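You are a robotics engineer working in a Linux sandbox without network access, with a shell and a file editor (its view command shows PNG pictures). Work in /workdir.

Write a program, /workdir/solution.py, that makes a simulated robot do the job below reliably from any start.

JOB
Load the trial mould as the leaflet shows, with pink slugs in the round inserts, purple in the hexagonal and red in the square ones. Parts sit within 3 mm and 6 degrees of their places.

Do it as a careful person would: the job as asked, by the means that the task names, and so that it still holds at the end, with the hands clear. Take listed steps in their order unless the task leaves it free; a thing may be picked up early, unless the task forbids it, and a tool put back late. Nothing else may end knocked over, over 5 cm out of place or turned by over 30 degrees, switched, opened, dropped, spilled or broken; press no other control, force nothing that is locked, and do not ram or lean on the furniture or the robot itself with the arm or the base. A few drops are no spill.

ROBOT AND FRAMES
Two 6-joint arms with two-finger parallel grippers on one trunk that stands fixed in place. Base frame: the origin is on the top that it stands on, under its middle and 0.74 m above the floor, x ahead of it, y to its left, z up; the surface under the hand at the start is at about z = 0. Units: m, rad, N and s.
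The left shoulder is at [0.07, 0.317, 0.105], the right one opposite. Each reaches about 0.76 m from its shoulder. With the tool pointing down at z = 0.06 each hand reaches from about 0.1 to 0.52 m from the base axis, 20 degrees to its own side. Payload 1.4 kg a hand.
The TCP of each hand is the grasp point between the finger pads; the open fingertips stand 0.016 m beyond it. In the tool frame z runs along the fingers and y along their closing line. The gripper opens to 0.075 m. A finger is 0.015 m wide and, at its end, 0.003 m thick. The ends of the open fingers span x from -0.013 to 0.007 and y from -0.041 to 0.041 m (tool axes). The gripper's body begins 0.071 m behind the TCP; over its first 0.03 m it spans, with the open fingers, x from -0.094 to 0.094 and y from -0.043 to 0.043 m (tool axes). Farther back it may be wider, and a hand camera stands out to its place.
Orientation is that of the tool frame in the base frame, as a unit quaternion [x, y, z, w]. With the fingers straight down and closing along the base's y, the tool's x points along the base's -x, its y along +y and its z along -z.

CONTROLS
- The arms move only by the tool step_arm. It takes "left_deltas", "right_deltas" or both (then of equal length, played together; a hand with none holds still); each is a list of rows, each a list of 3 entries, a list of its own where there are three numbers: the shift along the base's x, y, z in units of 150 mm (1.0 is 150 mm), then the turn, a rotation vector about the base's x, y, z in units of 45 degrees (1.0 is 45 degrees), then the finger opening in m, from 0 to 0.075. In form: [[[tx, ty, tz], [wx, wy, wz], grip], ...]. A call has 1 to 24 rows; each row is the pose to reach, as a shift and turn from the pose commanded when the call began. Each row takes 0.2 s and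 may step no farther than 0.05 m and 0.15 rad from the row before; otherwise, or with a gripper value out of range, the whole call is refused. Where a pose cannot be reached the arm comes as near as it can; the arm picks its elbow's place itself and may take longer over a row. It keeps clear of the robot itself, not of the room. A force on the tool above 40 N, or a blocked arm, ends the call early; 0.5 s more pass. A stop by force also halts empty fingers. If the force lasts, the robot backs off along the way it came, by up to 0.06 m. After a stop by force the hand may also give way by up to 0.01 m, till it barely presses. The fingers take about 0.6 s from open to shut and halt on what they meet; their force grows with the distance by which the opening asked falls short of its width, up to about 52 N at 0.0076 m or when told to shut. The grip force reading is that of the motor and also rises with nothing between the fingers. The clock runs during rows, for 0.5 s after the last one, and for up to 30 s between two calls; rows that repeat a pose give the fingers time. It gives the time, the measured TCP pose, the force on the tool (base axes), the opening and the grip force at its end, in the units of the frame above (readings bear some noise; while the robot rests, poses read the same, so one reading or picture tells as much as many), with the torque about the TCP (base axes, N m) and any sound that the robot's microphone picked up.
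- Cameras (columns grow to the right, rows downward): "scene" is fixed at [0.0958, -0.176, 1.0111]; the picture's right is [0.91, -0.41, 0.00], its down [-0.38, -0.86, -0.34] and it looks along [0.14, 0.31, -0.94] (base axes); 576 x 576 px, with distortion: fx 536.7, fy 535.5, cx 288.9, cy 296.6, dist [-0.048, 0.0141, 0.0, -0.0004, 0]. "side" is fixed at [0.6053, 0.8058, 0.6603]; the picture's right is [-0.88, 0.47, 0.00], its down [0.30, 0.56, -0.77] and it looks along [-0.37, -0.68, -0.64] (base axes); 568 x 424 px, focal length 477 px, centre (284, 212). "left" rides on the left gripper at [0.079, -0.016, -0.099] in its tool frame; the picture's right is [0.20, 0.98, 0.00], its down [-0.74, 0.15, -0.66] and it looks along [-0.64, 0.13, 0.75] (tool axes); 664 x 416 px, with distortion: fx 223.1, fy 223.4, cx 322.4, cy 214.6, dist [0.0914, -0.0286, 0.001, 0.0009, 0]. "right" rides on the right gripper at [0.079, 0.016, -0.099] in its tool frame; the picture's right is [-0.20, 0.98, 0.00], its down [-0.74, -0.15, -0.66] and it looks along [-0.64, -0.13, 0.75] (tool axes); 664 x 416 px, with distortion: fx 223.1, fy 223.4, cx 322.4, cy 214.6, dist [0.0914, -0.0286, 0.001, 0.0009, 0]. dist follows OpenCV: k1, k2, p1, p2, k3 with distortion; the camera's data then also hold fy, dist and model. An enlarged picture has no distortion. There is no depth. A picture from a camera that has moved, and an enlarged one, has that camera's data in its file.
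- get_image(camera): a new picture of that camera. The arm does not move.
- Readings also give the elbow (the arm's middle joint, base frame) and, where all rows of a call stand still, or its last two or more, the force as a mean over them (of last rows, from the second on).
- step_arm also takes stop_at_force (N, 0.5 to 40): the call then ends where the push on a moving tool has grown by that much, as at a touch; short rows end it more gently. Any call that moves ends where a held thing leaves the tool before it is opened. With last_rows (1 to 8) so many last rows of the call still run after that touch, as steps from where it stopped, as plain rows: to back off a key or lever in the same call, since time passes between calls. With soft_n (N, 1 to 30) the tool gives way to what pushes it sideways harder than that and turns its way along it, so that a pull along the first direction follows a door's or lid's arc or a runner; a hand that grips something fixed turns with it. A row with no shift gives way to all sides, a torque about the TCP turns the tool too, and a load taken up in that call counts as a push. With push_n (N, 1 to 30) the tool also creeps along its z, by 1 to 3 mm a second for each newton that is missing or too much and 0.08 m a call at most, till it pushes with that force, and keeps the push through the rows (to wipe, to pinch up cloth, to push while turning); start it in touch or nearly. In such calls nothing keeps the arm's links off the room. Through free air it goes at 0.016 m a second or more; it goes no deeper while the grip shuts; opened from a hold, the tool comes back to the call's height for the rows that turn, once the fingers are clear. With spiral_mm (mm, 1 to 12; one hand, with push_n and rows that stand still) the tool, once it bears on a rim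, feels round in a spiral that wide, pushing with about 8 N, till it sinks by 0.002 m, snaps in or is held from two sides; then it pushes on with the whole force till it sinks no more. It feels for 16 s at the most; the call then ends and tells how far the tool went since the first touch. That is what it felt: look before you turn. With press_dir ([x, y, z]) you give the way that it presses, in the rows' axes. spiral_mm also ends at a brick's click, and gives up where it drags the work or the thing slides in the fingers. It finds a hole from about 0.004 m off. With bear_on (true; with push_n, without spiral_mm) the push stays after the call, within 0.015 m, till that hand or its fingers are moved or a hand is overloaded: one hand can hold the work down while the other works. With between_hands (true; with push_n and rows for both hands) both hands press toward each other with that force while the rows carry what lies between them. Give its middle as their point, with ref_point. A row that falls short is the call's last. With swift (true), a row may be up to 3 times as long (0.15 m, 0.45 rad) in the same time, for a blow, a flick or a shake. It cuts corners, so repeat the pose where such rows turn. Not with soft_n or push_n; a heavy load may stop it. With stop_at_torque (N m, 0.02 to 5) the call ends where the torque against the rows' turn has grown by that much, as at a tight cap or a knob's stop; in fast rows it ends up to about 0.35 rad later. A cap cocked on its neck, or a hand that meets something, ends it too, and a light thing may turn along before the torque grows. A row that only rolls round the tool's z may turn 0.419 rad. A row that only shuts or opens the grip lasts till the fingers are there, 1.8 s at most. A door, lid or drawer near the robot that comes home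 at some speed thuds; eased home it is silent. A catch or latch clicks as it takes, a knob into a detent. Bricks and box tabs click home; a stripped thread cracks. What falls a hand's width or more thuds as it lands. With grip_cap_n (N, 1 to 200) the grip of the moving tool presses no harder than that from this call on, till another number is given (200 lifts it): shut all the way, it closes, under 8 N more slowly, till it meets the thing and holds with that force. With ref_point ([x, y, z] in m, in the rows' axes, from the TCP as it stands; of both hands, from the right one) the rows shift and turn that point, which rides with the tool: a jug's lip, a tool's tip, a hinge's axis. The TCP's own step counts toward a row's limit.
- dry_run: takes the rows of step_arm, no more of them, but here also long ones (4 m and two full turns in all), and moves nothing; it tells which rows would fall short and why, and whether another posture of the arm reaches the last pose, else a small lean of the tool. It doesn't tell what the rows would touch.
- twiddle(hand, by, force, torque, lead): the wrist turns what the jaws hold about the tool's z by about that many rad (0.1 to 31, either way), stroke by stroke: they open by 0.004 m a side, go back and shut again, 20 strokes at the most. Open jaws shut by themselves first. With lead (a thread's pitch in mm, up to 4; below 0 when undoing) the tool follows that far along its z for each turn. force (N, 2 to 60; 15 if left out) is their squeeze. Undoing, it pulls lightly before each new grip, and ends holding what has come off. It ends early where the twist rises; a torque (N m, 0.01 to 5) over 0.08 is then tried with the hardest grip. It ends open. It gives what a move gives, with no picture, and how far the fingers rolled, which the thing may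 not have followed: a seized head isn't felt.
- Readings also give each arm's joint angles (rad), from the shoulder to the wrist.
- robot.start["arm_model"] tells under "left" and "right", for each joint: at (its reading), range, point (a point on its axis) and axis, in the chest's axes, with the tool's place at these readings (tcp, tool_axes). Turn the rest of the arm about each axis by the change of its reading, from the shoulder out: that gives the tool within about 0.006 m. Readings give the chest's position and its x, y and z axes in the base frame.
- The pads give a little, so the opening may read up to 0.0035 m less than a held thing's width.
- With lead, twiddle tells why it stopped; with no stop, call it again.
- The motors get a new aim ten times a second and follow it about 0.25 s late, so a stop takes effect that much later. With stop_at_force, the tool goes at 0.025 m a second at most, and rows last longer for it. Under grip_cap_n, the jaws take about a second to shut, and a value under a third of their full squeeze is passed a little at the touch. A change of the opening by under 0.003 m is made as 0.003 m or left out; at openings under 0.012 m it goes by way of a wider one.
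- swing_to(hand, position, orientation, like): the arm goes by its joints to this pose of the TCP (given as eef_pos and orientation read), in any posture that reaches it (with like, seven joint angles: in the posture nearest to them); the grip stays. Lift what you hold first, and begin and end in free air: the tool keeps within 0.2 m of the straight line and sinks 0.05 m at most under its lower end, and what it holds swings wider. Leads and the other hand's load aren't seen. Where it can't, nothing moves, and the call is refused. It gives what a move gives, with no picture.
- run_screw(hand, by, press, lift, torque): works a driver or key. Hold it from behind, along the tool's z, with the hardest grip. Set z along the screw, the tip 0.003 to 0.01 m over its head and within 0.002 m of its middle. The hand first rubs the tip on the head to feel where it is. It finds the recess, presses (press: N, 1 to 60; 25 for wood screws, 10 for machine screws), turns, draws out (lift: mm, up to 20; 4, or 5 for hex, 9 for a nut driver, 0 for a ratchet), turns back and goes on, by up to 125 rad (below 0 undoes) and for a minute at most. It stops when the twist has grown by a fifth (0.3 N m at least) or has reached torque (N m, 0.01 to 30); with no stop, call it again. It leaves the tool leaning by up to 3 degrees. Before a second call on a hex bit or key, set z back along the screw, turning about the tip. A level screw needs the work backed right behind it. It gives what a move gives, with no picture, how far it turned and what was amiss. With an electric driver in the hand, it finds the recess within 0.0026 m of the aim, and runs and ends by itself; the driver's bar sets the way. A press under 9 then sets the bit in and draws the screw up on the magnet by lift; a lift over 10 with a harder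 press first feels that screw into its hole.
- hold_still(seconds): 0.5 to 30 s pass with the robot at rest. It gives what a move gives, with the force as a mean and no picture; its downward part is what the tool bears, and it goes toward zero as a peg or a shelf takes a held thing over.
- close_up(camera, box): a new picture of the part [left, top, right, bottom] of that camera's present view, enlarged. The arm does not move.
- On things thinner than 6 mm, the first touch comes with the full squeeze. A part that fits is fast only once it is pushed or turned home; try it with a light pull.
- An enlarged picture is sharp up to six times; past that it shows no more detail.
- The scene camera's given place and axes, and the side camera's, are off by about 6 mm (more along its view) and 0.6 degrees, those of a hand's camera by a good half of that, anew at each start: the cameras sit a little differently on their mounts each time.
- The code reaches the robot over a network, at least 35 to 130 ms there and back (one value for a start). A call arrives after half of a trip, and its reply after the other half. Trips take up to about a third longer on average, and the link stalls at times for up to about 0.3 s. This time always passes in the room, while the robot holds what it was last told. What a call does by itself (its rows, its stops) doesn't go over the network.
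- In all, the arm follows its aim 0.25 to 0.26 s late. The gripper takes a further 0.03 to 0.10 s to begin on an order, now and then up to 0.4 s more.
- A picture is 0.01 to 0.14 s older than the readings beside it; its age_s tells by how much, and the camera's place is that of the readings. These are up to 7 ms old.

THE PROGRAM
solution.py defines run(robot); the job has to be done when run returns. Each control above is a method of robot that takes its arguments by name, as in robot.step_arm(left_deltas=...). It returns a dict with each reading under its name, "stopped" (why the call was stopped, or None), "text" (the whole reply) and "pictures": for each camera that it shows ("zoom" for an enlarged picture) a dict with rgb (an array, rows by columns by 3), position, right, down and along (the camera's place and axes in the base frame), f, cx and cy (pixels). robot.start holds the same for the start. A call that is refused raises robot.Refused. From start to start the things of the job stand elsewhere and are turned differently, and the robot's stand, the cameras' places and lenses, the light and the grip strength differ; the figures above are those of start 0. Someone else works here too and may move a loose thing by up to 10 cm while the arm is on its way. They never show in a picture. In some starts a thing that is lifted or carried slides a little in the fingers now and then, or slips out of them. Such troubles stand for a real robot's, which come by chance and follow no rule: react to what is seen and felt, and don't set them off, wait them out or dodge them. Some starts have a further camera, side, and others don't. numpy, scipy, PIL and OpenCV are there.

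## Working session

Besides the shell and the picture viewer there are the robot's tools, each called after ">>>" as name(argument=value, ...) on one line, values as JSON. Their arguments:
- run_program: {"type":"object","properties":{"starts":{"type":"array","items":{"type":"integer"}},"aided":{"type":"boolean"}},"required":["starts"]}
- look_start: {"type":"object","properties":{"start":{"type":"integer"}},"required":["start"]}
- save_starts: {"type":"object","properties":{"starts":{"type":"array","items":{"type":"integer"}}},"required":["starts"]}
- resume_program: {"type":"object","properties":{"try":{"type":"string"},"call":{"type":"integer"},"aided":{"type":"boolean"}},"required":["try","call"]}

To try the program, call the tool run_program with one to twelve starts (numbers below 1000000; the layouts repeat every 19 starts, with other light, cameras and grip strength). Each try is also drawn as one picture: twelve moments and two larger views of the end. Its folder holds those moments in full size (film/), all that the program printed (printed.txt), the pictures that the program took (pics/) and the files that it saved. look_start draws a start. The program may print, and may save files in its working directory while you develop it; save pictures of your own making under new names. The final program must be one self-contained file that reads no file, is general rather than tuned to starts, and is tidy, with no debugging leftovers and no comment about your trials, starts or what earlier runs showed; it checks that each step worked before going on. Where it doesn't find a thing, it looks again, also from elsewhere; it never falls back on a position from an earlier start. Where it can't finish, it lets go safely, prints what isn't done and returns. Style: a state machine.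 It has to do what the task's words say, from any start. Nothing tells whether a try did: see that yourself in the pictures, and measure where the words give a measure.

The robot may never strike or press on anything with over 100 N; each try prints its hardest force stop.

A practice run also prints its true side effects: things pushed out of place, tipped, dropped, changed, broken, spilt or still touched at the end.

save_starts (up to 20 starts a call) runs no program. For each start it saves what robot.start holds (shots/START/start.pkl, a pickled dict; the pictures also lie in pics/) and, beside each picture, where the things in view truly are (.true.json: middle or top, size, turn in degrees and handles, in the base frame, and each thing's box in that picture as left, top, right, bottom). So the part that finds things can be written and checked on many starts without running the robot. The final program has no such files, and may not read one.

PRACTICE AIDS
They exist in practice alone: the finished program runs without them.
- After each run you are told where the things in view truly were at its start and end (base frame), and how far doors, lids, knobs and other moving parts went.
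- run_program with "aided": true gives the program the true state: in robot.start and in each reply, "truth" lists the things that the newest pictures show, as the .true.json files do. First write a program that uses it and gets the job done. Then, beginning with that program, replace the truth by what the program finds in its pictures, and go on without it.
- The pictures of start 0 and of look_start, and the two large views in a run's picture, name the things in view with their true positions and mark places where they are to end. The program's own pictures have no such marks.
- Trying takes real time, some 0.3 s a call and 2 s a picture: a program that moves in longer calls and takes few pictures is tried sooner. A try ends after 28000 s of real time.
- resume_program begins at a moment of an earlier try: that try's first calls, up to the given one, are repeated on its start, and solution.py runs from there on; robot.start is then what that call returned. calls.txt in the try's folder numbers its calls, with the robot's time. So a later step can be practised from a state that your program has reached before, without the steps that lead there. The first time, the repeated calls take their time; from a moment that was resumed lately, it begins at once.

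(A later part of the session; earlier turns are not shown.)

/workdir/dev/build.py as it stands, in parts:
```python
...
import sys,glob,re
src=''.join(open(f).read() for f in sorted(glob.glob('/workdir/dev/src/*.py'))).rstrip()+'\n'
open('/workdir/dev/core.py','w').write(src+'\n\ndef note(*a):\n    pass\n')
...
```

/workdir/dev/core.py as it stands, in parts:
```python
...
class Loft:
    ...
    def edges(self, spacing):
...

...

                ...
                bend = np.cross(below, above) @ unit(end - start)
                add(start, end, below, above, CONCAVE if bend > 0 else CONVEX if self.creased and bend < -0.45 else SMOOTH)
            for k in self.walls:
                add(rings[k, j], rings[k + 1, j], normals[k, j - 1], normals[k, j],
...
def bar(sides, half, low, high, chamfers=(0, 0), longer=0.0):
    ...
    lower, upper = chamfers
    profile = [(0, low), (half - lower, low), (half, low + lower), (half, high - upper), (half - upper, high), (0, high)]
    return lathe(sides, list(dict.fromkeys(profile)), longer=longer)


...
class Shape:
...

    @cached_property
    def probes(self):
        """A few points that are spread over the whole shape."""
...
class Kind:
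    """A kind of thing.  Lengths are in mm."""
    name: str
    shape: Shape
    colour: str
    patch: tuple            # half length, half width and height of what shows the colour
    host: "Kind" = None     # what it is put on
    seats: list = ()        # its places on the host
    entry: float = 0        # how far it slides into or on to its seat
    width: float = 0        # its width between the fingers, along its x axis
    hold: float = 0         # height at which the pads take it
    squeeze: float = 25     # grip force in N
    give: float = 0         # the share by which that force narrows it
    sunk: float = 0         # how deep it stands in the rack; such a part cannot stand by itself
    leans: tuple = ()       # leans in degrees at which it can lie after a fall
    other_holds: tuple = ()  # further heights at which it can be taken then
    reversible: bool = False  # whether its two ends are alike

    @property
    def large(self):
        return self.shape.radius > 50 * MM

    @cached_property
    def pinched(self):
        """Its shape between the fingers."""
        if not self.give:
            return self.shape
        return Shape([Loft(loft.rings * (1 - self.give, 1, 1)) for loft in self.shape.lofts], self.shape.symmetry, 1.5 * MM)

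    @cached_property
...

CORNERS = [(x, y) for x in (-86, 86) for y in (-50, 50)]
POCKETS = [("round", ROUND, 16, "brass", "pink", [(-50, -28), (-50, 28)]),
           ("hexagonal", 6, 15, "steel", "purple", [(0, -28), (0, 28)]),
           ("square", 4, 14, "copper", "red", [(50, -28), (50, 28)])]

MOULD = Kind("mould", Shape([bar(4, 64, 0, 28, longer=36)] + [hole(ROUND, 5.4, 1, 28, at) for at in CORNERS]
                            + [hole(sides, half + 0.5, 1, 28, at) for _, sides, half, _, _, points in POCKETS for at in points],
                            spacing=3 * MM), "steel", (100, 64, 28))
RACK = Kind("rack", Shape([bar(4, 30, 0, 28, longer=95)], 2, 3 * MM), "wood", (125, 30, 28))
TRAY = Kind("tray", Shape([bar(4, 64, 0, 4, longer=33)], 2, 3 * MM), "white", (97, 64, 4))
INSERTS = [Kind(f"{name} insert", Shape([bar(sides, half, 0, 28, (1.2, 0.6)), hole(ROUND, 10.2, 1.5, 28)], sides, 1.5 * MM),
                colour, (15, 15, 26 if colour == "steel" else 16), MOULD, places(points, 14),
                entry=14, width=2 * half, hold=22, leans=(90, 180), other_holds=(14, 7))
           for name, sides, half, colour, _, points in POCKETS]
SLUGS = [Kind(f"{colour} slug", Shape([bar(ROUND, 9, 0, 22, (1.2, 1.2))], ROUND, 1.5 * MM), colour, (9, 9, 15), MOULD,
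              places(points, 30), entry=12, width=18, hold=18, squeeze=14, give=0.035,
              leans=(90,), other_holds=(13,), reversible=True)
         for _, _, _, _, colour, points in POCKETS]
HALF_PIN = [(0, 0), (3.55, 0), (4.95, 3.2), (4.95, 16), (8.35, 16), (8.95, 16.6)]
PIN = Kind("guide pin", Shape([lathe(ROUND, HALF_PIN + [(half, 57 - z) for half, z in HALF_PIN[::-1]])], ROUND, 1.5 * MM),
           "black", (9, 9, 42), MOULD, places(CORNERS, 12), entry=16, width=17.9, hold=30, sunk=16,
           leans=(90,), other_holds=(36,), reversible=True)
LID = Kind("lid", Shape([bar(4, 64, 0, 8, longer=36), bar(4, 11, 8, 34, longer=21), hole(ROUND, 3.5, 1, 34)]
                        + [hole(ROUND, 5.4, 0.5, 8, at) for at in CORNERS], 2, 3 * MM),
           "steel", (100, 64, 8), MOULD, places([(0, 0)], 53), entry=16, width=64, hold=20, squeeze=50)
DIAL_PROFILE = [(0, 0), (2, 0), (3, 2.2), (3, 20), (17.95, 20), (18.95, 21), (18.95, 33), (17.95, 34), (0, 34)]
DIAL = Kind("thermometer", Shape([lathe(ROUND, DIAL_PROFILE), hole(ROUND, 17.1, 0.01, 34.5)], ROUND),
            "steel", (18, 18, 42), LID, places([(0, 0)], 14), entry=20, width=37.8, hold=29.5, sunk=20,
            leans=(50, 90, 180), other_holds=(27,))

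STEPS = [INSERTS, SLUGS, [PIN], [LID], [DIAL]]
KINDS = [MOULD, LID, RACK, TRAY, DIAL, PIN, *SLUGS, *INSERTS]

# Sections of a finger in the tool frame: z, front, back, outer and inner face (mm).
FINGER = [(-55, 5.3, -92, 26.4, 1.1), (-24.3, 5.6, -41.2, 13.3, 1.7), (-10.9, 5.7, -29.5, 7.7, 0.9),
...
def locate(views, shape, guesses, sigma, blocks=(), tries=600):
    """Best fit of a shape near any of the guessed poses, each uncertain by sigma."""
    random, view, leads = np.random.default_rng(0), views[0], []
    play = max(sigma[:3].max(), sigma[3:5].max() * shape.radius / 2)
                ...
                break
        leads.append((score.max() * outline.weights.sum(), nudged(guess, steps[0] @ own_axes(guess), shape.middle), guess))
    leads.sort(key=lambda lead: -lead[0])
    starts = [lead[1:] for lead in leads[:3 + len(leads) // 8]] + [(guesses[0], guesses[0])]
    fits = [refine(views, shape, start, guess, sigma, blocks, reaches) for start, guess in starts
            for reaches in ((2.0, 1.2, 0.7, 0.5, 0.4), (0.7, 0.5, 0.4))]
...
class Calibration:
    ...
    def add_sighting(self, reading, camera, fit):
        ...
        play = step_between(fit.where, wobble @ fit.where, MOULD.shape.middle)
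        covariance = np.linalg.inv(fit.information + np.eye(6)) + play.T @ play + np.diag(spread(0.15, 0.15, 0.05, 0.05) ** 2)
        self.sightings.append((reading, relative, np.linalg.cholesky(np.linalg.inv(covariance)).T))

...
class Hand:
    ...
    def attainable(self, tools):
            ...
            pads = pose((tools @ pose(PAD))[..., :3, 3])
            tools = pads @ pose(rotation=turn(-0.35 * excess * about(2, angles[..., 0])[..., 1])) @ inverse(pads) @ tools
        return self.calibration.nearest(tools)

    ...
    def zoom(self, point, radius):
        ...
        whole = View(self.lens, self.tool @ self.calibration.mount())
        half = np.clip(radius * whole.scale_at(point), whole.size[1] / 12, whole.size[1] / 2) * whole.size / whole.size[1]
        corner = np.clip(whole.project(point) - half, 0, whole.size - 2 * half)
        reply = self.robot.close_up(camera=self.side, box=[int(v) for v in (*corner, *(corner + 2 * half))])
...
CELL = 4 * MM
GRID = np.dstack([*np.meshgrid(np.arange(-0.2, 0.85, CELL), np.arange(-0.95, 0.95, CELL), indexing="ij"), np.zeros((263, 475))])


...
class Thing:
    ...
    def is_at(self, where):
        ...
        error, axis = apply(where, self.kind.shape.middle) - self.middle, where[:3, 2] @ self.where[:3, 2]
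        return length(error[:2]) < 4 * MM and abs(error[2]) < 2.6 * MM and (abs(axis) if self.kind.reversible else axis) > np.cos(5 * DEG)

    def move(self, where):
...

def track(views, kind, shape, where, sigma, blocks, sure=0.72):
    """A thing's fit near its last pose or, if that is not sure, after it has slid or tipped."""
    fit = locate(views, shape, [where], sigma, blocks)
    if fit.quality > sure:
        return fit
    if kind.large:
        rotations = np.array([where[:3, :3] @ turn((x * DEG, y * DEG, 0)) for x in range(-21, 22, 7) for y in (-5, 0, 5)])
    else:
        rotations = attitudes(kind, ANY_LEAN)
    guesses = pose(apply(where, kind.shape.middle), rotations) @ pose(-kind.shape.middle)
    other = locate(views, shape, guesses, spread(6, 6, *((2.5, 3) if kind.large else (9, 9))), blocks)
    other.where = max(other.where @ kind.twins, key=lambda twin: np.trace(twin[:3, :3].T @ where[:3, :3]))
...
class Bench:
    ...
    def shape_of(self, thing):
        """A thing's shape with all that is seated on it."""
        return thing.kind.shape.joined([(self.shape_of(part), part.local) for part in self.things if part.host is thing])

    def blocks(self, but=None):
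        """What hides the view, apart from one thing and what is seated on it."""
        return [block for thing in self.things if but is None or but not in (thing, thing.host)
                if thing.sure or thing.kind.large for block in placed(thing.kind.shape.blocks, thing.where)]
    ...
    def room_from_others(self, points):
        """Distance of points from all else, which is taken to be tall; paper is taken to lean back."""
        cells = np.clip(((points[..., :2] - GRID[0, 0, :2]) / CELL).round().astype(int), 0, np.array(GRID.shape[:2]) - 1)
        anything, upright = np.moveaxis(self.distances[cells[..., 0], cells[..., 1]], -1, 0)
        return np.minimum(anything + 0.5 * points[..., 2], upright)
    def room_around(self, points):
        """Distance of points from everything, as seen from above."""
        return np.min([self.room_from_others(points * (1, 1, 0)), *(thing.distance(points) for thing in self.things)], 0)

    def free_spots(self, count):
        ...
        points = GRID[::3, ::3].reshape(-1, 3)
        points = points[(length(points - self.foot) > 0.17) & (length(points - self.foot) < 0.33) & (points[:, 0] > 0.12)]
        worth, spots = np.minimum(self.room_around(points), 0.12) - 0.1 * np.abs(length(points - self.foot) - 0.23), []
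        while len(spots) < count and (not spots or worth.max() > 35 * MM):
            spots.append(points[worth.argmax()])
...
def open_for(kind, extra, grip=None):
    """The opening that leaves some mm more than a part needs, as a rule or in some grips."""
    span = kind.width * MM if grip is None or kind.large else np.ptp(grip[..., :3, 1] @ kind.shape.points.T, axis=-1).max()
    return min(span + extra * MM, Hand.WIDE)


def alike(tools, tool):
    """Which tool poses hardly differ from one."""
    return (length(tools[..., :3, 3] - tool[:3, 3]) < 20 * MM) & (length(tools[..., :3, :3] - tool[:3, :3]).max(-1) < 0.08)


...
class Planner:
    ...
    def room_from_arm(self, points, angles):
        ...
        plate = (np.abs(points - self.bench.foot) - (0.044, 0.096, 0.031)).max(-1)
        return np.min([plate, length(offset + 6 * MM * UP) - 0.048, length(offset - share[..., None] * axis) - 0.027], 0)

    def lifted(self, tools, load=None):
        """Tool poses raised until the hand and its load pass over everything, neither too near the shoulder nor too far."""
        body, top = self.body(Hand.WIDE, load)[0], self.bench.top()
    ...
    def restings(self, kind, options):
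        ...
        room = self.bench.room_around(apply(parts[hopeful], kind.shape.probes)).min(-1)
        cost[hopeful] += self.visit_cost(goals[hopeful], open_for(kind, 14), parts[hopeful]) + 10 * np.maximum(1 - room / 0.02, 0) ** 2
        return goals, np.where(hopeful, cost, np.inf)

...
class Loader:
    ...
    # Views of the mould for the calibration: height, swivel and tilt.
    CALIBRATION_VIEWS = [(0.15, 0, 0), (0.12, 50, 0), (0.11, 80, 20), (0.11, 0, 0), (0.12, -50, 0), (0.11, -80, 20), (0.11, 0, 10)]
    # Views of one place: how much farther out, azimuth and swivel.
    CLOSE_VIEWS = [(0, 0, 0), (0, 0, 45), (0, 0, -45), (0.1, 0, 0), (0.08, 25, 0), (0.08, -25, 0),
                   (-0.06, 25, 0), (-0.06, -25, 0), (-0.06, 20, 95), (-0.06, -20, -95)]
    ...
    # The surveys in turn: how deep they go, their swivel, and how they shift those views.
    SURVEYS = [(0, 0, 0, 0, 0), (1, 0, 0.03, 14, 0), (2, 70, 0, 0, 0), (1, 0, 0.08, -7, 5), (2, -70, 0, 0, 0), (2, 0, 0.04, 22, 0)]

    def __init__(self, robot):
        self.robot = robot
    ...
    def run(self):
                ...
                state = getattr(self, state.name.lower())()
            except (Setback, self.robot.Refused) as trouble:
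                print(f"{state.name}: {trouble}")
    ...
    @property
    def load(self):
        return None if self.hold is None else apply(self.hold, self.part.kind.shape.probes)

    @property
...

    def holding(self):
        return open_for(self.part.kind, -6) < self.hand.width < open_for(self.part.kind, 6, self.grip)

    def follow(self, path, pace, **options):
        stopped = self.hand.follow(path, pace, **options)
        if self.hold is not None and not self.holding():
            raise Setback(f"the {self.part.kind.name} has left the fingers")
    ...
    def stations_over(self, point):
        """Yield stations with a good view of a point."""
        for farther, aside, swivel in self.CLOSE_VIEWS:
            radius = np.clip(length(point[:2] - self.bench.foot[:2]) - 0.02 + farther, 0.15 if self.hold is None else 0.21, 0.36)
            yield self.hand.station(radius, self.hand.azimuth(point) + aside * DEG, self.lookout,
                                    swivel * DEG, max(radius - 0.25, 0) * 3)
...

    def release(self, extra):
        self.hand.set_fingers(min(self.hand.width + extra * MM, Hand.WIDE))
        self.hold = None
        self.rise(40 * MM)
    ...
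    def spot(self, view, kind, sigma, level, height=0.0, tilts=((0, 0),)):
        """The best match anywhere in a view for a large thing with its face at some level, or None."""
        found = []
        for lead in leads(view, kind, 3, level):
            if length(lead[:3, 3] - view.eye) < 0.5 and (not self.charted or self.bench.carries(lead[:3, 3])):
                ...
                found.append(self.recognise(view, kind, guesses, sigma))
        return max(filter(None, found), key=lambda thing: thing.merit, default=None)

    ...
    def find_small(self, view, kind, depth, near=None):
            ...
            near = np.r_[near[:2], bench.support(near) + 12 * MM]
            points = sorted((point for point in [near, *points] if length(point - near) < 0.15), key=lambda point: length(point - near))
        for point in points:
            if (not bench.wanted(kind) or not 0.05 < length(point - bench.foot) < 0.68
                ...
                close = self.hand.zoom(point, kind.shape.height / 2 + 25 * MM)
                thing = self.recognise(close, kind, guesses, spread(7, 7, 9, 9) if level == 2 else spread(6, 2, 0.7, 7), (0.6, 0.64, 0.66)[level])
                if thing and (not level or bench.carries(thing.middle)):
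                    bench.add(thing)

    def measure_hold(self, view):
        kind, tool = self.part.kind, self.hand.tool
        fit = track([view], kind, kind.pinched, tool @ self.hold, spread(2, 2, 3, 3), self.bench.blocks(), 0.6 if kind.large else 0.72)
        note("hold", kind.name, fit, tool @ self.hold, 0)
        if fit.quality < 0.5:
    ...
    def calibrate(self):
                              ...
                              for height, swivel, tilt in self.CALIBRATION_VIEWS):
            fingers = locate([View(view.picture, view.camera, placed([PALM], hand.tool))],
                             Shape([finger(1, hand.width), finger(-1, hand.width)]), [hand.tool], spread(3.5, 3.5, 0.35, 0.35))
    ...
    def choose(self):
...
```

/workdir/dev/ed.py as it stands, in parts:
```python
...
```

```bash
cd /workdir; cp -r dev/src dev/src_pre_tidy; cat > /tmp/tidy.py <<'EOF'
import sys; sys.path.insert(0,'/workdir/dev')
from ed import sub, between

# ---- shapes
sub('''                add(start, end, below, above, CONCAVE if bend > 0 else CONVEX if self.creased and bend < -0.45 else SMOOTH)
''','''                kind = CONCAVE if bend > 0 else CONVEX if self.creased and bend < -0.45 else SMOOTH
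                add(start, end, below, above, kind)
''')
sub('''    profile = [(0, low), (half - lower, low), (half, low + lower), (half, high - upper), (half - upper, high), (0, high)]
''','''    profile = [(0, low), (half - lower, low), (half, low + lower),
               (half, high - upper), (half - upper, high), (0, high)]
''')

# ---- parts
between('''    name: str
    shape: Shape''','''    @property
    def large''','''    name: str
    shape: Shape
    colour: str
    patch: tuple                # half length, half width and height of what shows the colour
    host: "Kind" = None         # what it is put on
    seats: list = ()            # its places on the host
    entry: float = 0            # how far it slides into or on to its seat
    width: float = 0            # its width between the fingers, along its x axis
    hold: float = 0             # height at which the pads take it
    squeeze: float = 25         # grip force in N
    give: float = 0             # the share by which that force narrows it
    sunk: float = 0             # how deep it stands in the rack; such a part cannot stand by itself
    leans: tuple = ()           # leans in degrees at which it can lie after a fall
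    other_holds: tuple = ()     # further heights at which it can be taken then
    reversible: bool = False    # whether its two ends are alike

''')
sub('''    @cached_property
    def pinched(self):''','''    @property
    def convincing(self):
        """The quality of fit beyond which no other attitude needs to be tried."""
        return 0.6 if self.large else 0.72

    @cached_property
    def pinched(self):''')
sub('''        return Shape([Loft(loft.rings * (1 - self.give, 1, 1)) for loft in self.shape.lofts], self.shape.symmetry, 1.5 * MM)
''','''        lofts = [Loft(loft.rings * (1 - self.give, 1, 1)) for loft in self.shape.lofts]
        return Shape(lofts, self.shape.symmetry, 1.5 * MM)
''')
between('''CORNERS = [(x, y)''','''STEPS = [INSERTS''','''CORNERS = [(x, y) for x in (-86, 86) for y in (-50, 50)]
# Each pair of pockets: name, sides, half width, colour of the insert, colour of its slug and places.
POCKETS = [("round", ROUND, 16, "brass", "pink", [(-50, -28), (-50, 28)]),
           ("hexagonal", 6, 15, "steel", "purple", [(0, -28), (0, 28)]),
           ("square", 4, 14, "copper", "red", [(50, -28), (50, 28)])]
MOULD_HOLES = ([hole(ROUND, 5.4, 1, 28, at) for at in CORNERS]
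               + [hole(sides, half + 0.5, 1, 28, at) for _, sides, half, _, _, points in POCKETS for at in points])
HALF_PIN = [(0, 0), (3.55, 0), (4.95, 3.2), (4.95, 16), (8.35, 16), (8.95, 16.6)]
PIN_PROFILE = HALF_PIN + [(half, 57 - z) for half, z in HALF_PIN[::-1]]
DIAL_PROFILE = [(0, 0), (2, 0), (3, 2.2), (3, 20), (17.95, 20), (18.95, 21), (18.95, 33), (17.95, 34), (0, 34)]

MOULD = Kind("mould", Shape([bar(4, 64, 0, 28, longer=36), *MOULD_HOLES], spacing=3 * MM), "steel", (100, 64, 28))
RACK = Kind("rack", Shape([bar(4, 30, 0, 28, longer=95)], 2, 3 * MM), "wood", (125, 30, 28))
TRAY = Kind("tray", Shape([bar(4, 64, 0, 4, longer=33)], 2, 3 * MM), "white", (97, 64, 4))
INSERTS = [Kind(f"{name} insert",
                Shape([bar(sides, half, 0, 28, (1.2, 0.6)), hole(ROUND, 10.2, 1.5, 28)], sides, 1.5 * MM),
                colour, (15, 15, 26 if colour == "steel" else 16), MOULD, places(points, 14),
                entry=14, width=2 * half, hold=22, leans=(90, 180), other_holds=(14, 7))
           for name, sides, half, colour, _, points in POCKETS]
SLUGS = [Kind(f"{colour} slug", Shape([bar(ROUND, 9, 0, 22, (1.2, 1.2))], ROUND, 1.5 * MM), colour, (9, 9, 15), MOULD,
              places(points, 30), entry=12, width=18, hold=18, squeeze=14, give=0.035,
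              leans=(90,), other_holds=(13,), reversible=True)
         for _, _, _, _, colour, points in POCKETS]
PIN = Kind("guide pin", Shape([lathe(ROUND, PIN_PROFILE)], ROUND, 1.5 * MM),
           "black", (9, 9, 42), MOULD, places(CORNERS, 12), entry=16, width=17.9, hold=30, sunk=16,
           leans=(90,), other_holds=(36,), reversible=True)
LID = Kind("lid", Shape([bar(4, 64, 0, 8, longer=36), bar(4, 11, 8, 34, longer=21), hole(ROUND, 3.5, 1, 34)]
                        + [hole(ROUND, 5.4, 0.5, 8, at) for at in CORNERS], 2, 3 * MM),
           "steel", (100, 64, 8), MOULD, places([(0, 0)], 53), entry=16, width=64, hold=20, squeeze=50)
DIAL = Kind("thermometer", Shape([lathe(ROUND, DIAL_PROFILE), hole(ROUND, 17.1, 0.01, 34.5)], ROUND),
            "steel", (18, 18, 42), LID, places([(0, 0)], 14), entry=20, width=37.8, hold=29.5, sunk=20,
            leans=(50, 90, 180), other_holds=(27,))

''')

# ---- view
sub('''        leads.append((score.max() * outline.weights.sum(), nudged(guess, steps[0] @ own_axes(guess), shape.middle), guess))
    leads.sort(key=lambda lead: -lead[0])
    starts = [lead[1:] for lead in leads[:3 + len(leads) // 8]] + [(guesses[0], guesses[0])]
''','''        start = nudged(guess, steps[0] @ own_axes(guess), shape.middle)
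        ranking.append((score.max() * outline.weights.sum(), start, guess))
    ranking.sort(key=lambda entry: -entry[0])
    starts = [entry[1:] for entry in ranking[:3 + len(ranking) // 8]] + [(guesses[0], guesses[0])]
''')
sub("random, view, leads = np.random.default_rng(0), views[0], []","random, view, ranking = np.random.default_rng(0), views[0], []")

# ---- kinematics
sub('''        covariance = np.linalg.inv(fit.information + np.eye(6)) + play.T @ play + np.diag(spread(0.15, 0.15, 0.05, 0.05) ** 2)
''','''        covariance = (np.linalg.inv(fit.information + np.eye(6)) + play.T @ play
                      + np.diag(spread(0.15, 0.15, 0.05, 0.05) ** 2))
''')

# ---- hand
sub('''            tools = pads @ pose(rotation=turn(-0.35 * excess * about(2, angles[..., 0])[..., 1])) @ inverse(pads) @ tools
''','''            tilt = pose(rotation=turn(-0.35 * excess * about(2, angles[..., 0])[..., 1]))
            tools = pads @ tilt @ inverse(pads) @ tools
''')
sub('''        half = np.clip(radius * whole.scale_at(point), whole.size[1] / 12, whole.size[1] / 2) * whole.size / whole.size[1]
''','''        rows = whole.size[1]
        half = np.clip(radius * whole.scale_at(point), rows / 12, rows / 2) * whole.size / rows
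''')

# ---- bench
sub('''GRID = np.dstack([*np.meshgrid(np.arange(-0.2, 0.85, CELL), np.arange(-0.95, 0.95, CELL), indexing="ij"), np.zeros((263, 475))])
''','''GRID = np.concatenate(np.meshgrid(np.arange(-0.2, 0.85, CELL), np.arange(-0.95, 0.95, CELL), 0.0, indexing="ij"), -1)
''')
sub('''        return length(error[:2]) < 4 * MM and abs(error[2]) < 2.6 * MM and (abs(axis) if self.kind.reversible else axis) > np.cos(5 * DEG)
''','''        upright = (abs(axis) if self.kind.reversible else axis) > np.cos(5 * DEG)
        return upright and length(error[:2]) < 4 * MM and abs(error[2]) < 2.6 * MM
''')
sub('''def track(views, kind, shape, where, sigma, blocks, sure=0.72):
    """A thing's fit near its last pose or, if that is not sure, after it has slid or tipped."""
    fit = locate(views, shape, [where], sigma, blocks)
    if fit.quality > sure:
        return fit
    if kind.large:
        rotations = np.array([where[:3, :3] @ turn((x * DEG, y * DEG, 0)) for x in range(-21, 22, 7) for y in (-5, 0, 5)])
''','''def track(view, kind, shape, where, sigma, blocks, thorough=False):
    """A thing's fit near its last pose or, if that does not convince, after it has slid or tipped."""
    fit = locate([view], shape, [where], sigma, blocks)
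    if fit.quality > kind.convincing and not thorough:
        return fit
    if kind.large:
        rotations = where[:3, :3] @ turn([(x * DEG, y * DEG, 0) for x in range(-21, 22, 7) for y in (-5, 0, 5)])
''')
sub("other = locate(views, shape, guesses, spread(6, 6,","other = locate([view], shape, guesses, spread(6, 6,")
sub('''        return thing.kind.shape.joined([(self.shape_of(part), part.local) for part in self.things if part.host is thing])
''','''        parts = [(self.shape_of(part), part.local) for part in self.things if part.host is thing]
        return thing.kind.shape.joined(parts)
''')
sub('''        cells = np.clip(((points[..., :2] - GRID[0, 0, :2]) / CELL).round().astype(int), 0, np.array(GRID.shape[:2]) - 1)
''','''        cells = ((points[..., :2] - GRID[0, 0, :2]) / CELL).round().astype(int)
        cells = np.clip(cells, 0, np.array(GRID.shape[:2]) - 1)
''')
sub('''        return np.min([self.room_from_others(points * (1, 1, 0)), *(thing.distance(points) for thing in self.things)], 0)
''','''        distances = [thing.distance(points) for thing in self.things]
        return np.min([self.room_from_others(points * (1, 1, 0)), *distances], 0)
''')
sub('''        points = points[(length(points - self.foot) > 0.17) & (length(points - self.foot) < 0.33) & (points[:, 0] > 0.12)]
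        worth, spots = np.minimum(self.room_around(points), 0.12) - 0.1 * np.abs(length(points - self.foot) - 0.23), []
''','''        reach = length(points - self.foot)
        easy = (reach > 0.17) & (reach < 0.33) & (points[:, 0] > 0.12)
        points, spots = points[easy], []
        worth = np.minimum(self.room_around(points), 0.12) - 0.1 * np.abs(reach[easy] - 0.23)
''')

# ---- planning
sub('''    span = kind.width * MM if grip is None or kind.large else np.ptp(grip[..., :3, 1] @ kind.shape.points.T, axis=-1).max()
''','''    span = kind.width * MM
    if grip is not None and not kind.large:
        span = np.ptp(grip[..., :3, 1] @ kind.shape.points.T, axis=-1).max()
''')
sub('''    return (length(tools[..., :3, 3] - tool[:3, 3]) < 20 * MM) & (length(tools[..., :3, :3] - tool[:3, :3]).max(-1) < 0.08)
''','''    difference = tools - tool
    return (length(difference[..., :3, 3]) < 20 * MM) & (length(difference[..., :3, :3]).max(-1) < 0.08)
''')
sub('''        return np.min([plate, length(offset + 6 * MM * UP) - 0.048, length(offset - share[..., None] * axis) - 0.027], 0)
''','''        ball, link = length(offset + 6 * MM * UP) - 0.048, length(offset - share[..., None] * axis) - 0.027
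        return np.min([plate, ball, link], 0)
''')
sub('''"""Tool poses raised until the hand and its load pass over everything, neither too near the shoulder nor too far."""''',
    '''"""Tool poses raised until hand and load pass over everything, at a fitting distance from the shoulder."""''')
sub('''        cost[hopeful] += self.visit_cost(goals[hopeful], open_for(kind, 14), parts[hopeful]) + 10 * np.maximum(1 - room / 0.02, 0) ** 2
''','''        crowding = 10 * np.maximum(1 - room / 0.02, 0) ** 2
        cost[hopeful] += self.visit_cost(goals[hopeful], open_for(kind, 14), parts[hopeful]) + crowding
''')

# ---- loader
sub('''    CALIBRATION_VIEWS = [(0.15, 0, 0), (0.12, 50, 0), (0.11, 80, 20), (0.11, 0, 0), (0.12, -50, 0), (0.11, -80, 20), (0.11, 0, 10)]
''','''    CALIBRATION_VIEWS = [(0.15, 0, 0), (0.12, 50, 0), (0.11, 80, 20), (0.11, 0, 0),
                         (0.12, -50, 0), (0.11, -80, 20), (0.11, 0, 10)]
''')
sub('''    SURVEYS = [(0, 0, 0, 0, 0), (1, 0, 0.03, 14, 0), (2, 70, 0, 0, 0), (1, 0, 0.08, -7, 5), (2, -70, 0, 0, 0), (2, 0, 0.04, 22, 0)]
''','''    SURVEYS = [(0, 0, 0, 0, 0), (1, 0, 0.03, 14, 0), (2, 70, 0, 0, 0),
               (1, 0, 0.08, -7, 5), (2, -70, 0, 0, 0), (2, 0, 0.04, 22, 0)]
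''')
sub('''        for farther, aside, swivel in self.CLOSE_VIEWS:
            radius = np.clip(length(point[:2] - self.bench.foot[:2]) - 0.02 + farther, 0.15 if self.hold is None else 0.21, 0.36)
''','''        best, least = length(point[:2] - self.bench.foot[:2]) - 0.02, 0.15 if self.hold is None else 0.21
        for farther, aside, swivel in self.CLOSE_VIEWS:
            radius = np.clip(best + farther, least, 0.36)
''')
between('''        found = []
        for lead in leads(view, kind, 3, level):''','''        return max(filter(None, found)''','''        turns = [pose(rotation=about(2, (half + yaw) * DEG) @ turn((x * DEG, y * DEG, 0)))
                 for half in range(0, 360 // kind.shape.symmetry, 180) for yaw in (-4, 0, 4) for x, y in tilts]
        found = [self.recognise(view, kind, levelled(lead, height) @ np.array(turns), sigma)
                 for lead in leads(view, kind, 3, level)
                 if length(lead[:3, 3] - view.eye) < 0.5 and (not self.charted or self.bench.carries(lead[:3, 3]))]
''')
sub('''            points = sorted((point for point in [near, *points] if length(point - near) < 0.15), key=lambda point: length(point - near))
''','''            points = [point for point in [near, *points] if length(point - near) < 0.15]
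            points.sort(key=lambda point: length(point - near))
''')
sub('''                thing = self.recognise(close, kind, guesses, spread(7, 7, 9, 9) if level == 2 else spread(6, 2, 0.7, 7), (0.6, 0.64, 0.66)[level])
''','''                sigma = spread(7, 7, 9, 9) if level == 2 else spread(6, 2, 0.7, 7)
                thing = self.recognise(close, kind, guesses, sigma, (0.6, 0.64, 0.66)[level])
''')
sub('''        fit = track([view], kind, kind.pinched, tool @ self.hold, spread(2, 2, 3, 3), self.bench.blocks(), 0.6 if kind.large else 0.72)
''','''        fit = track(view, kind, kind.pinched, tool @ self.hold, spread(2, 2, 3, 3), self.bench.blocks())
''')
sub('''            fingers = locate([View(view.picture, view.camera, placed([PALM], hand.tool))],
                             Shape([finger(1, hand.width), finger(-1, hand.width)]), [hand.tool], spread(3.5, 3.5, 0.35, 0.35))
            if fingers.quality > 0.7:
                calibration.add_fingers(view.camera, fingers)
''','''            fingers = Shape([finger(1, hand.width), finger(-1, hand.width)])
            unblocked = View(view.picture, view.camera, placed([PALM], hand.tool))
            fit = locate([unblocked], fingers, [hand.tool], spread(3.5, 3.5, 0.35, 0.35))
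            if fit.quality > 0.7:
                calibration.add_fingers(view.camera, fit)
''')
sub('''        for self.part in sorted(loose, key=lambda thing: (not mould.covers(thing.middle), -length(thing.middle - bench.foot))):
            if self.plan_grip():
''','''        loose.sort(key=lambda thing: (not mould.covers(thing.middle), -length(thing.middle - bench.foot)))
        for part in loose:
            self.part = part
            if self.plan_grip():
''')
sub('''            sure = 1.0 if (part.fallen or kind in INSERTS) and not attempt else 0.6 if kind.large else 0.72
            fit = track([view], kind, kind.shape, part.where, spread(4, 3, 1, 4), self.blocks(part), sure)
''','''            ambiguous = (part.fallen or kind in INSERTS) and not attempt
            fit = track(view, kind, kind.shape, part.where, spread(4, 3, 1, 4), self.blocks(part), ambiguous)
''')
sub('''"""The tool's poses with the part seated and where it is let go; after a stall, a little off in a new direction."""''',
    '''"""The tool's poses with the part seated and where it is let go; after each stall, a little to a new side."""''')
sub('''        fit = track([self.close_view(kind, part.where)], kind, kind.shape, part.where, spread(2, 2, 3, 3), self.blocks(),
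                    1.0 if not part.host else 0.6 if kind.large else 0.72)
''','''        view = self.close_view(kind, part.where)
        fit = track(view, kind, kind.shape, part.where, spread(2, 2, 3, 3), self.blocks(), not part.host)
''')
sub('''        for view in self.tour(self.stations_over(mould.middle)):
            fit = self.sight(mould, [view], spread(3, 1.5, 0.7, 1.5))
            level = max(thing.base + thing.kind.patch[2] * MM for thing in bench.all(MOULD, LID) if thing is mould or thing.host)
''','''        level = max(thing.base + thing.kind.patch[2] * MM for thing in [mould, *votes] if thing.kind.large
                    and thing in bench.things)
        for view in self.tour(self.stations_over(mould.middle)):
            fit = self.sight(mould, [view], spread(3, 1.5, 0.7, 1.5))
''')
sub('''        level = max(thing.base + thing.kind.patch[2] * MM for thing in [mould, *votes] if thing.kind.large
                    and thing in bench.things)
''','''        level = max(thing.base + thing.kind.patch[2] * MM for thing in [mould, *bench.exposed()] if thing.kind.large)
''')
sub('''            left = self.lower(raised(self.hand.tool, -left), 14)
            note("left2", left / MM)
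''','''            self.lower(raised(self.hand.tool, -left), 14)
            note("left2", (self.hand.tool[2, 3] - goal[2, 3]) / MM)
''')
sub('''        if self.mishaps > 2 or kind is LID and not self.reviewed:
''','''        if self.mishaps > 2 or kind not in self.step or kind is LID and not self.reviewed:
''')
sub('''            except (Setback, self.robot.Refused) as trouble:''','''            except (Setback, self.robot.Refused, np.linalg.LinAlgError) as trouble:''')
sub('''    def measure_hold(self, view):
''','''    def measure_hold(self, view):
        """See how the part sits in the fingers."""
''')
sub('''    def release(self, extra):
''','''    def release(self, extra):
        """Open the fingers by some mm and lift them off the part."""
''')
sub('''    def holding(self):
''','''    def holding(self):
        """Whether the fingers stand as far apart as the part is wide."""
''')
sub('''    def load(self):
''','''    def load(self):
        """Points of the held part in the tool frame, or None."""
''')
sub('''    def follow(self, path, pace, **options):
        stopped''','''    def follow(self, path, pace, **options):
        """Move, and see that the held part is still there; returns why the arm stopped early, or None."""
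        stopped''')
sub('''    def blocks(self, but=None):
        held''','''    def blocks(self, but=None):
        """What hides the view, the held part included."""
        held''')
EOF
python /tmp/tidy.py && python dev/build.py && awk 'length>120{print FILENAME": "FNR": "length}' solution.py; grep -n "track(" dev/*.py dev/src/*.py | grep -v core.py; python - <<'EOF'
import sys; sys.path.insert(0,'/workdir')
import solution as s
print(s.GRID.shape, s.GRID[0,0], s.GRID[-1,-1], s.GRID.dtype, s.GRID.flags['C_CONTIGUOUS'])
EOF
ls dev
```

```text
dev/lag.py:4:def track(run):
dev/lag.py:17:  for n,step,cmd,rel,prev,now,st,L,kw,r in track(sys.argv[1])[int(sys.argv[2]):int(sys.argv[3])]:
dev/lag2.py:3:    T=track(run); L=T[0][7]; X=[];Y=[];Z=[];P=[]
dev/lag3.py:5:    T=track(run); d=load(run)[0]; last=None
dev/sol_014.py:852:def track(views, kind, shape, where, sigma, blocks, sure=0.72):
dev/sol_014.py:1352:        fit = track([view], kind, kind.pinched, tool @ self.hold, spread(2, 2, 3, 3), self.bench.blocks(), 0.6 if kind.large else 0.72)
dev/sol_014.py:1481:            fit = track([view], kind, kind.shape, part.where, spread(4, 3, 1, 4), self.blocks(part), sure)
dev/sol_014.py:1581:        fit = track([self.close_view(kind, part.where)], kind, kind.shape, part.where, spread(2, 2, 3, 3), self.blocks(),
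dev/sol_015.py:864:def track(views, kind, shape, where, sigma, blocks, sure=0.72):
dev/sol_015.py:1382:        fit = track([view], kind, kind.pinched, tool @ self.hold, spread(2, 2, 3, 3), self.bench.blocks(), 0.6 if kind.large else 0.72)
dev/sol_015.py:1512:            fit = track([view], kind, kind.shape, part.where, spread(4, 3, 1, 4), self.blocks(part), sure)
dev/sol_015.py:1617:        fit = track([self.close_view(kind, part.where)], kind, kind.shape, part.where, spread(2, 2, 3, 3), self.blocks(),
dev/src/h_bench.py:99:def track(view, kind, shape, where, sigma, blocks, thorough=False):
dev/src/j_loader.py:251:        fit = track(view, kind, kind.pinched, tool @ self.hold, spread(2, 2, 3, 3), self.bench.blocks())
dev/src/j_loader.py:393:            fit = track(view, kind, kind.shape, part.where, spread(4, 3, 1, 4), self.blocks(part), ambiguous)
dev/src/j_loader.py:502:        fit = track(view, kind, kind.shape, part.where, spread(2, 2, 3, 3), self.blocks(), not part.host)
(263, 475, 3) [-0.2  -0.95  0.  ] [0.848 0.946 0.   ] float64 True
bias.py
build.py
cal2.py
cap.py
cases.py
core.py
ed.py
ends.py
ev011.pkl
exp1.py
exp2.py
exp3.py
exp4.py
fing.pkl
held.py
held2.py
held3.py
held4.py
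inject.py
kin.pkl
l1.py
lag.py
lag2.py
lag3.py
lag4.py
lg.py
lib0.py
mkinj.py
mont.py
multi.py
nt.sh
qstat.py
rect.py
replay.py
resume.py
seaterr.py
shim.py
show.py
sm.sh
sol_014.py
sol_015.py
src
src_015
src_016
src_022
src_023
src_025
src_026
src_028
src_pre_tidy
sv.py
t1.py
t2.py
t3.py
t4.py
t5.py
tr.py
truth.py
tune.py
v0.py
viz.py
zerr.py
```

```bash
cd /workdir; cat dev/replay.py dev/cap.py dev/inject.py dev/mkinj.py
```

```text
"""Replay a logged run through a solution module."""
import sys,cv2,importlib.util,pickle,numpy as np
sys.path.insert(0,'/workdir/dev')
from lg import load,files
class End(BaseException): pass
class Fake:
    class Refused(Exception): pass
    def __init__(s,run,upto=None):
        s.d,s.start,s.calls=load(run); s.F=files(s.d,s.calls); s.log=[]; s.upto=upto or len(s.calls)
        for c,p in s.start['pictures'].items(): p['rgb']=cv2.imread(f'{s.d}/pics/000_{c}.png')[...,::-1].copy()
    def picture(s,n):
        p=dict(list(s.calls[n-1][2]['pictures'].values())[0]); p['rgb']=cv2.imread(s.F[n])[...,::-1].copy(); p['n']=n; return p
    def __getattr__(s,name):
        def f(**kw):
            n=len(s.log)+1
            if n>s.upto: raise End
            nm,_,r=s.calls[n-1]
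            if nm!=name: print('DIVERGED at',n,nm,name); raise End
            s.log.append(None)
            if isinstance(r,str): raise s.Refused(r)
            if r.get('pictures'): r=dict(r,pictures={list(r['pictures'])[0]:s.picture(n)})
            return r
        return f
def module(path):
    sp=importlib.util.spec_from_file_location('sol',path); m=importlib.util.module_from_spec(sp); sys.modules['sol']=m; sp.loader.exec_module(m); return m
"""Replay runs and save every fit with its inputs: cases/RUN.pkl"""
import sys,os,io,contextlib; sys.path.insert(0,'/workdir/dev')
from replay import *
os.makedirs('/workdir/cases',exist_ok=True); os.chdir('/tmp')
for run in sys.argv[1:]:
    r=Fake(run,int(os.environ.get("UPTO",0))); m=module(r.d+'/solution.py'); out=[]; last={}
    loc=m.locate
    def locate(views,shape,guesses,sigma,blocks=(),**kw):
        f=loc(views,shape,guesses,sigma,blocks,**kw)
        last.update(views=[(v.picture.get('n'),v.camera,v.blocks) for v in views],guesses=guesses,sigma=sigma,blocks=list(blocks),where=f.where,q=f.quality,seen=f.seen); return f
    m.locate=locate; L=[None]
    init=m.Loader.__init__
    def ini(s,robot): init(s,robot); L[0]=s
    m.Loader.__init__=ini
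    def note(tag,*a):
        if len(a)==4 and isinstance(a[1],m.Fit):
            s=L[0]; out.append(dict(last,tag=tag,kind=a[0],n=len(r.log),state=sys._getframe(2).f_code.co_name,tool=s.hand.tool,width=s.hand.width,hold=s.hold,part=s.part and s.part.kind.name,
                things=[(t.kind.name,t.where,t.host is not None) for t in s.bench.things],truth=r.calls[len(r.log)-1][2].get('truth')))
    m.note=note
    with contextlib.redirect_stdout(io.StringIO()):
        try: m.run(r)
        except End: pass
    pickle.dump(out,open(f'/workdir/cases/{run}.pkl','wb')); print(run,len(out),len(r.log),len(r.calls))
# dev only: deliberate drops, to exercise the recoveries
_PLAIN=%PLAIN%
_I={}
def _key(start): return int(start['pictures']['scene']['cx']*1000+start['pictures']['scene']['f']*7000)
def _setup(self):
    if 'plan' in _I: return
    k=_key(self.robot.start); rng=_I['rng']=np.random.default_rng(k); _I['count']={}; _I['plan']=plan={}
    if k in _PLAIN: return
    for step,n in enumerate(%COUNTS%):
        for i in rng.choice([6,6,4,1,1][step],n,replace=False): plan[step,int(i)]=str(rng.choice(['lift','mid','above','above','hover']))
    note('inject plan',str(plan))
def _due(self,modes):
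    _setup(self); step=[self.part.kind in s for s in STEPS].index(True)
    key=step,sum(t.host is not None for t in self.bench.all(*STEPS[step]))
    if _I['plan'].get(key) in modes: return _I['plan'].pop(key)
def _drop(self,mode,aside):
    if aside: self.move([shifted(self.hand.tool,np.r_[_I['rng'].uniform(-1,1,2)*aside*MM,0])])
    note('inject',mode,(self.hand.tool@self.hold)[:3,3]/MM)
    self.hand.set_fingers(min(self.hand.width+10*MM,0.075)); self.hand.set_fingers(0.0) if not self.part.kind.large and mode!='hover' else None
    self.hand.opening=0; self.hand.width=0.0 if self.holding() else self.hand.width
    raise Setback('INJECTED '+mode+' '+self.part.kind.name)
_carry,_align,_insert=Loader.carry,Loader.align,Loader.insert
def carry(self):
    m=_due(self,('lift','mid'))
    if m=='mid':
        g=self.planner.place(self.part.kind,self.hold,self.planner.seatings)
        if g is not None:
            p=self.planner.route(g,self.hand.width,self.load); self.move(p[1:max(2,int(len(p)*_I['rng'].uniform(.3,.8)))])
    if m: _drop(self,m,0)
    return _carry(self)
def align(self):
    if m:=_due(self,('above',)): _drop(self,m,15)
    return _align(self)
def insert(self):
    if m:=_due(self,('hover',)): _drop(self,m,5)
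    return _insert(self)
Loader.carry,Loader.align,Loader.insert=carry,align,insert
"""mkinj.py COUNTS [plain runs...] -> solution.py with injected drops"""
import sys,os; sys.path.insert(0,'/workdir/dev')
from lg import load
keys=[]
for r in sys.argv[2:]:
    S=load(r)[1]; keys.append(int(S['pictures']['scene']['cx']*1000+S['pictures']['scene']['f']*7000))
s=open('/workdir/dev/inject.py').read().replace('%PLAIN%',str(keys)).replace('%COUNTS%',sys.argv[1])
open('/tmp/inj.py','w').write(s); os.system('cd /workdir; python dev/build.py dev/shim.py /tmp/inj.py'); print(keys)
```

```bash
cd /workdir; cat > /tmp/same.py <<'EOF'
import sys,time; sys.path.insert(0,'/workdir/dev')
from replay import *
class Cmp(Fake):
    worst=0
    def __getattr__(s,name):
        f=Fake.__getattr__(s,name)
        def g(**kw):
            n=len(s.log)
            if n<len(s.calls) and s.calls[n][0]==name:
                for k,v in kw.items():
                    w=s.calls[n][1].get(k)
                    if k.endswith('deltas'):
                        a=np.array([[*r[0],*r[1],r[2]] for r in v]); b=np.array([[*r[0],*r[1],r[2]] for r in w])
                        e=np.abs(a-b).max() if a.shape==b.shape else 9
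                    elif k=='box': e=np.abs(np.array(v)-w).max()/100
                    else: e=0 if v==w else 9
                    if e>s.worst: s.worst=e; print('call',n+1,name,k,'diff',e)
            return f(**kw)
        return g
r=Cmp(sys.argv[1]); m=module('/workdir/solution.py'); t=time.process_time()
try: m.run(r)
except End: pass
print(sys.argv[1],len(r.log),'of',len(r.calls),'worst',r.worst,'cpu',time.process_time()-t)
EOF
(OMP_NUM_THREADS=1 OPENBLAS_NUM_THREADS=1 python /tmp/same.py 028_start433 > /tmp/s1.txt 2>&1 & OMP_NUM_THREADS=1 OPENBLAS_NUM_THREADS=1 python /tmp/same.py 028_start419 > /tmp/s2.txt 2>&1; wait); tail -n 8 /tmp/s1.txt /tmp/s2.txt
```

```text
==> /tmp/s1.txt <==
ALIGN: the hexagonal insert has left the fingers
028_start433 652 of 652 worst 0 cpu 196.71764332400002

==> /tmp/s2.txt <==
PICK: the lid is not where it was
028_start419 661 of 661 worst 0 cpu 209.90822201
```

```bash
cd /workdir; cp solution.py dev/final_029.py; grep -n "note(\|open(\|pickle\|import " solution.py
```

```text
7:from copy import copy
8:from dataclasses import dataclass, field, replace
9:from enum import Enum, auto
10:from functools import cached_property
12:import cv2
13:import numpy as np
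14:from scipy.optimize import least_squares
15:from scipy.spatial import ConvexHull
16:from scipy.spatial.transform import Rotation
440:    def open(self):
```

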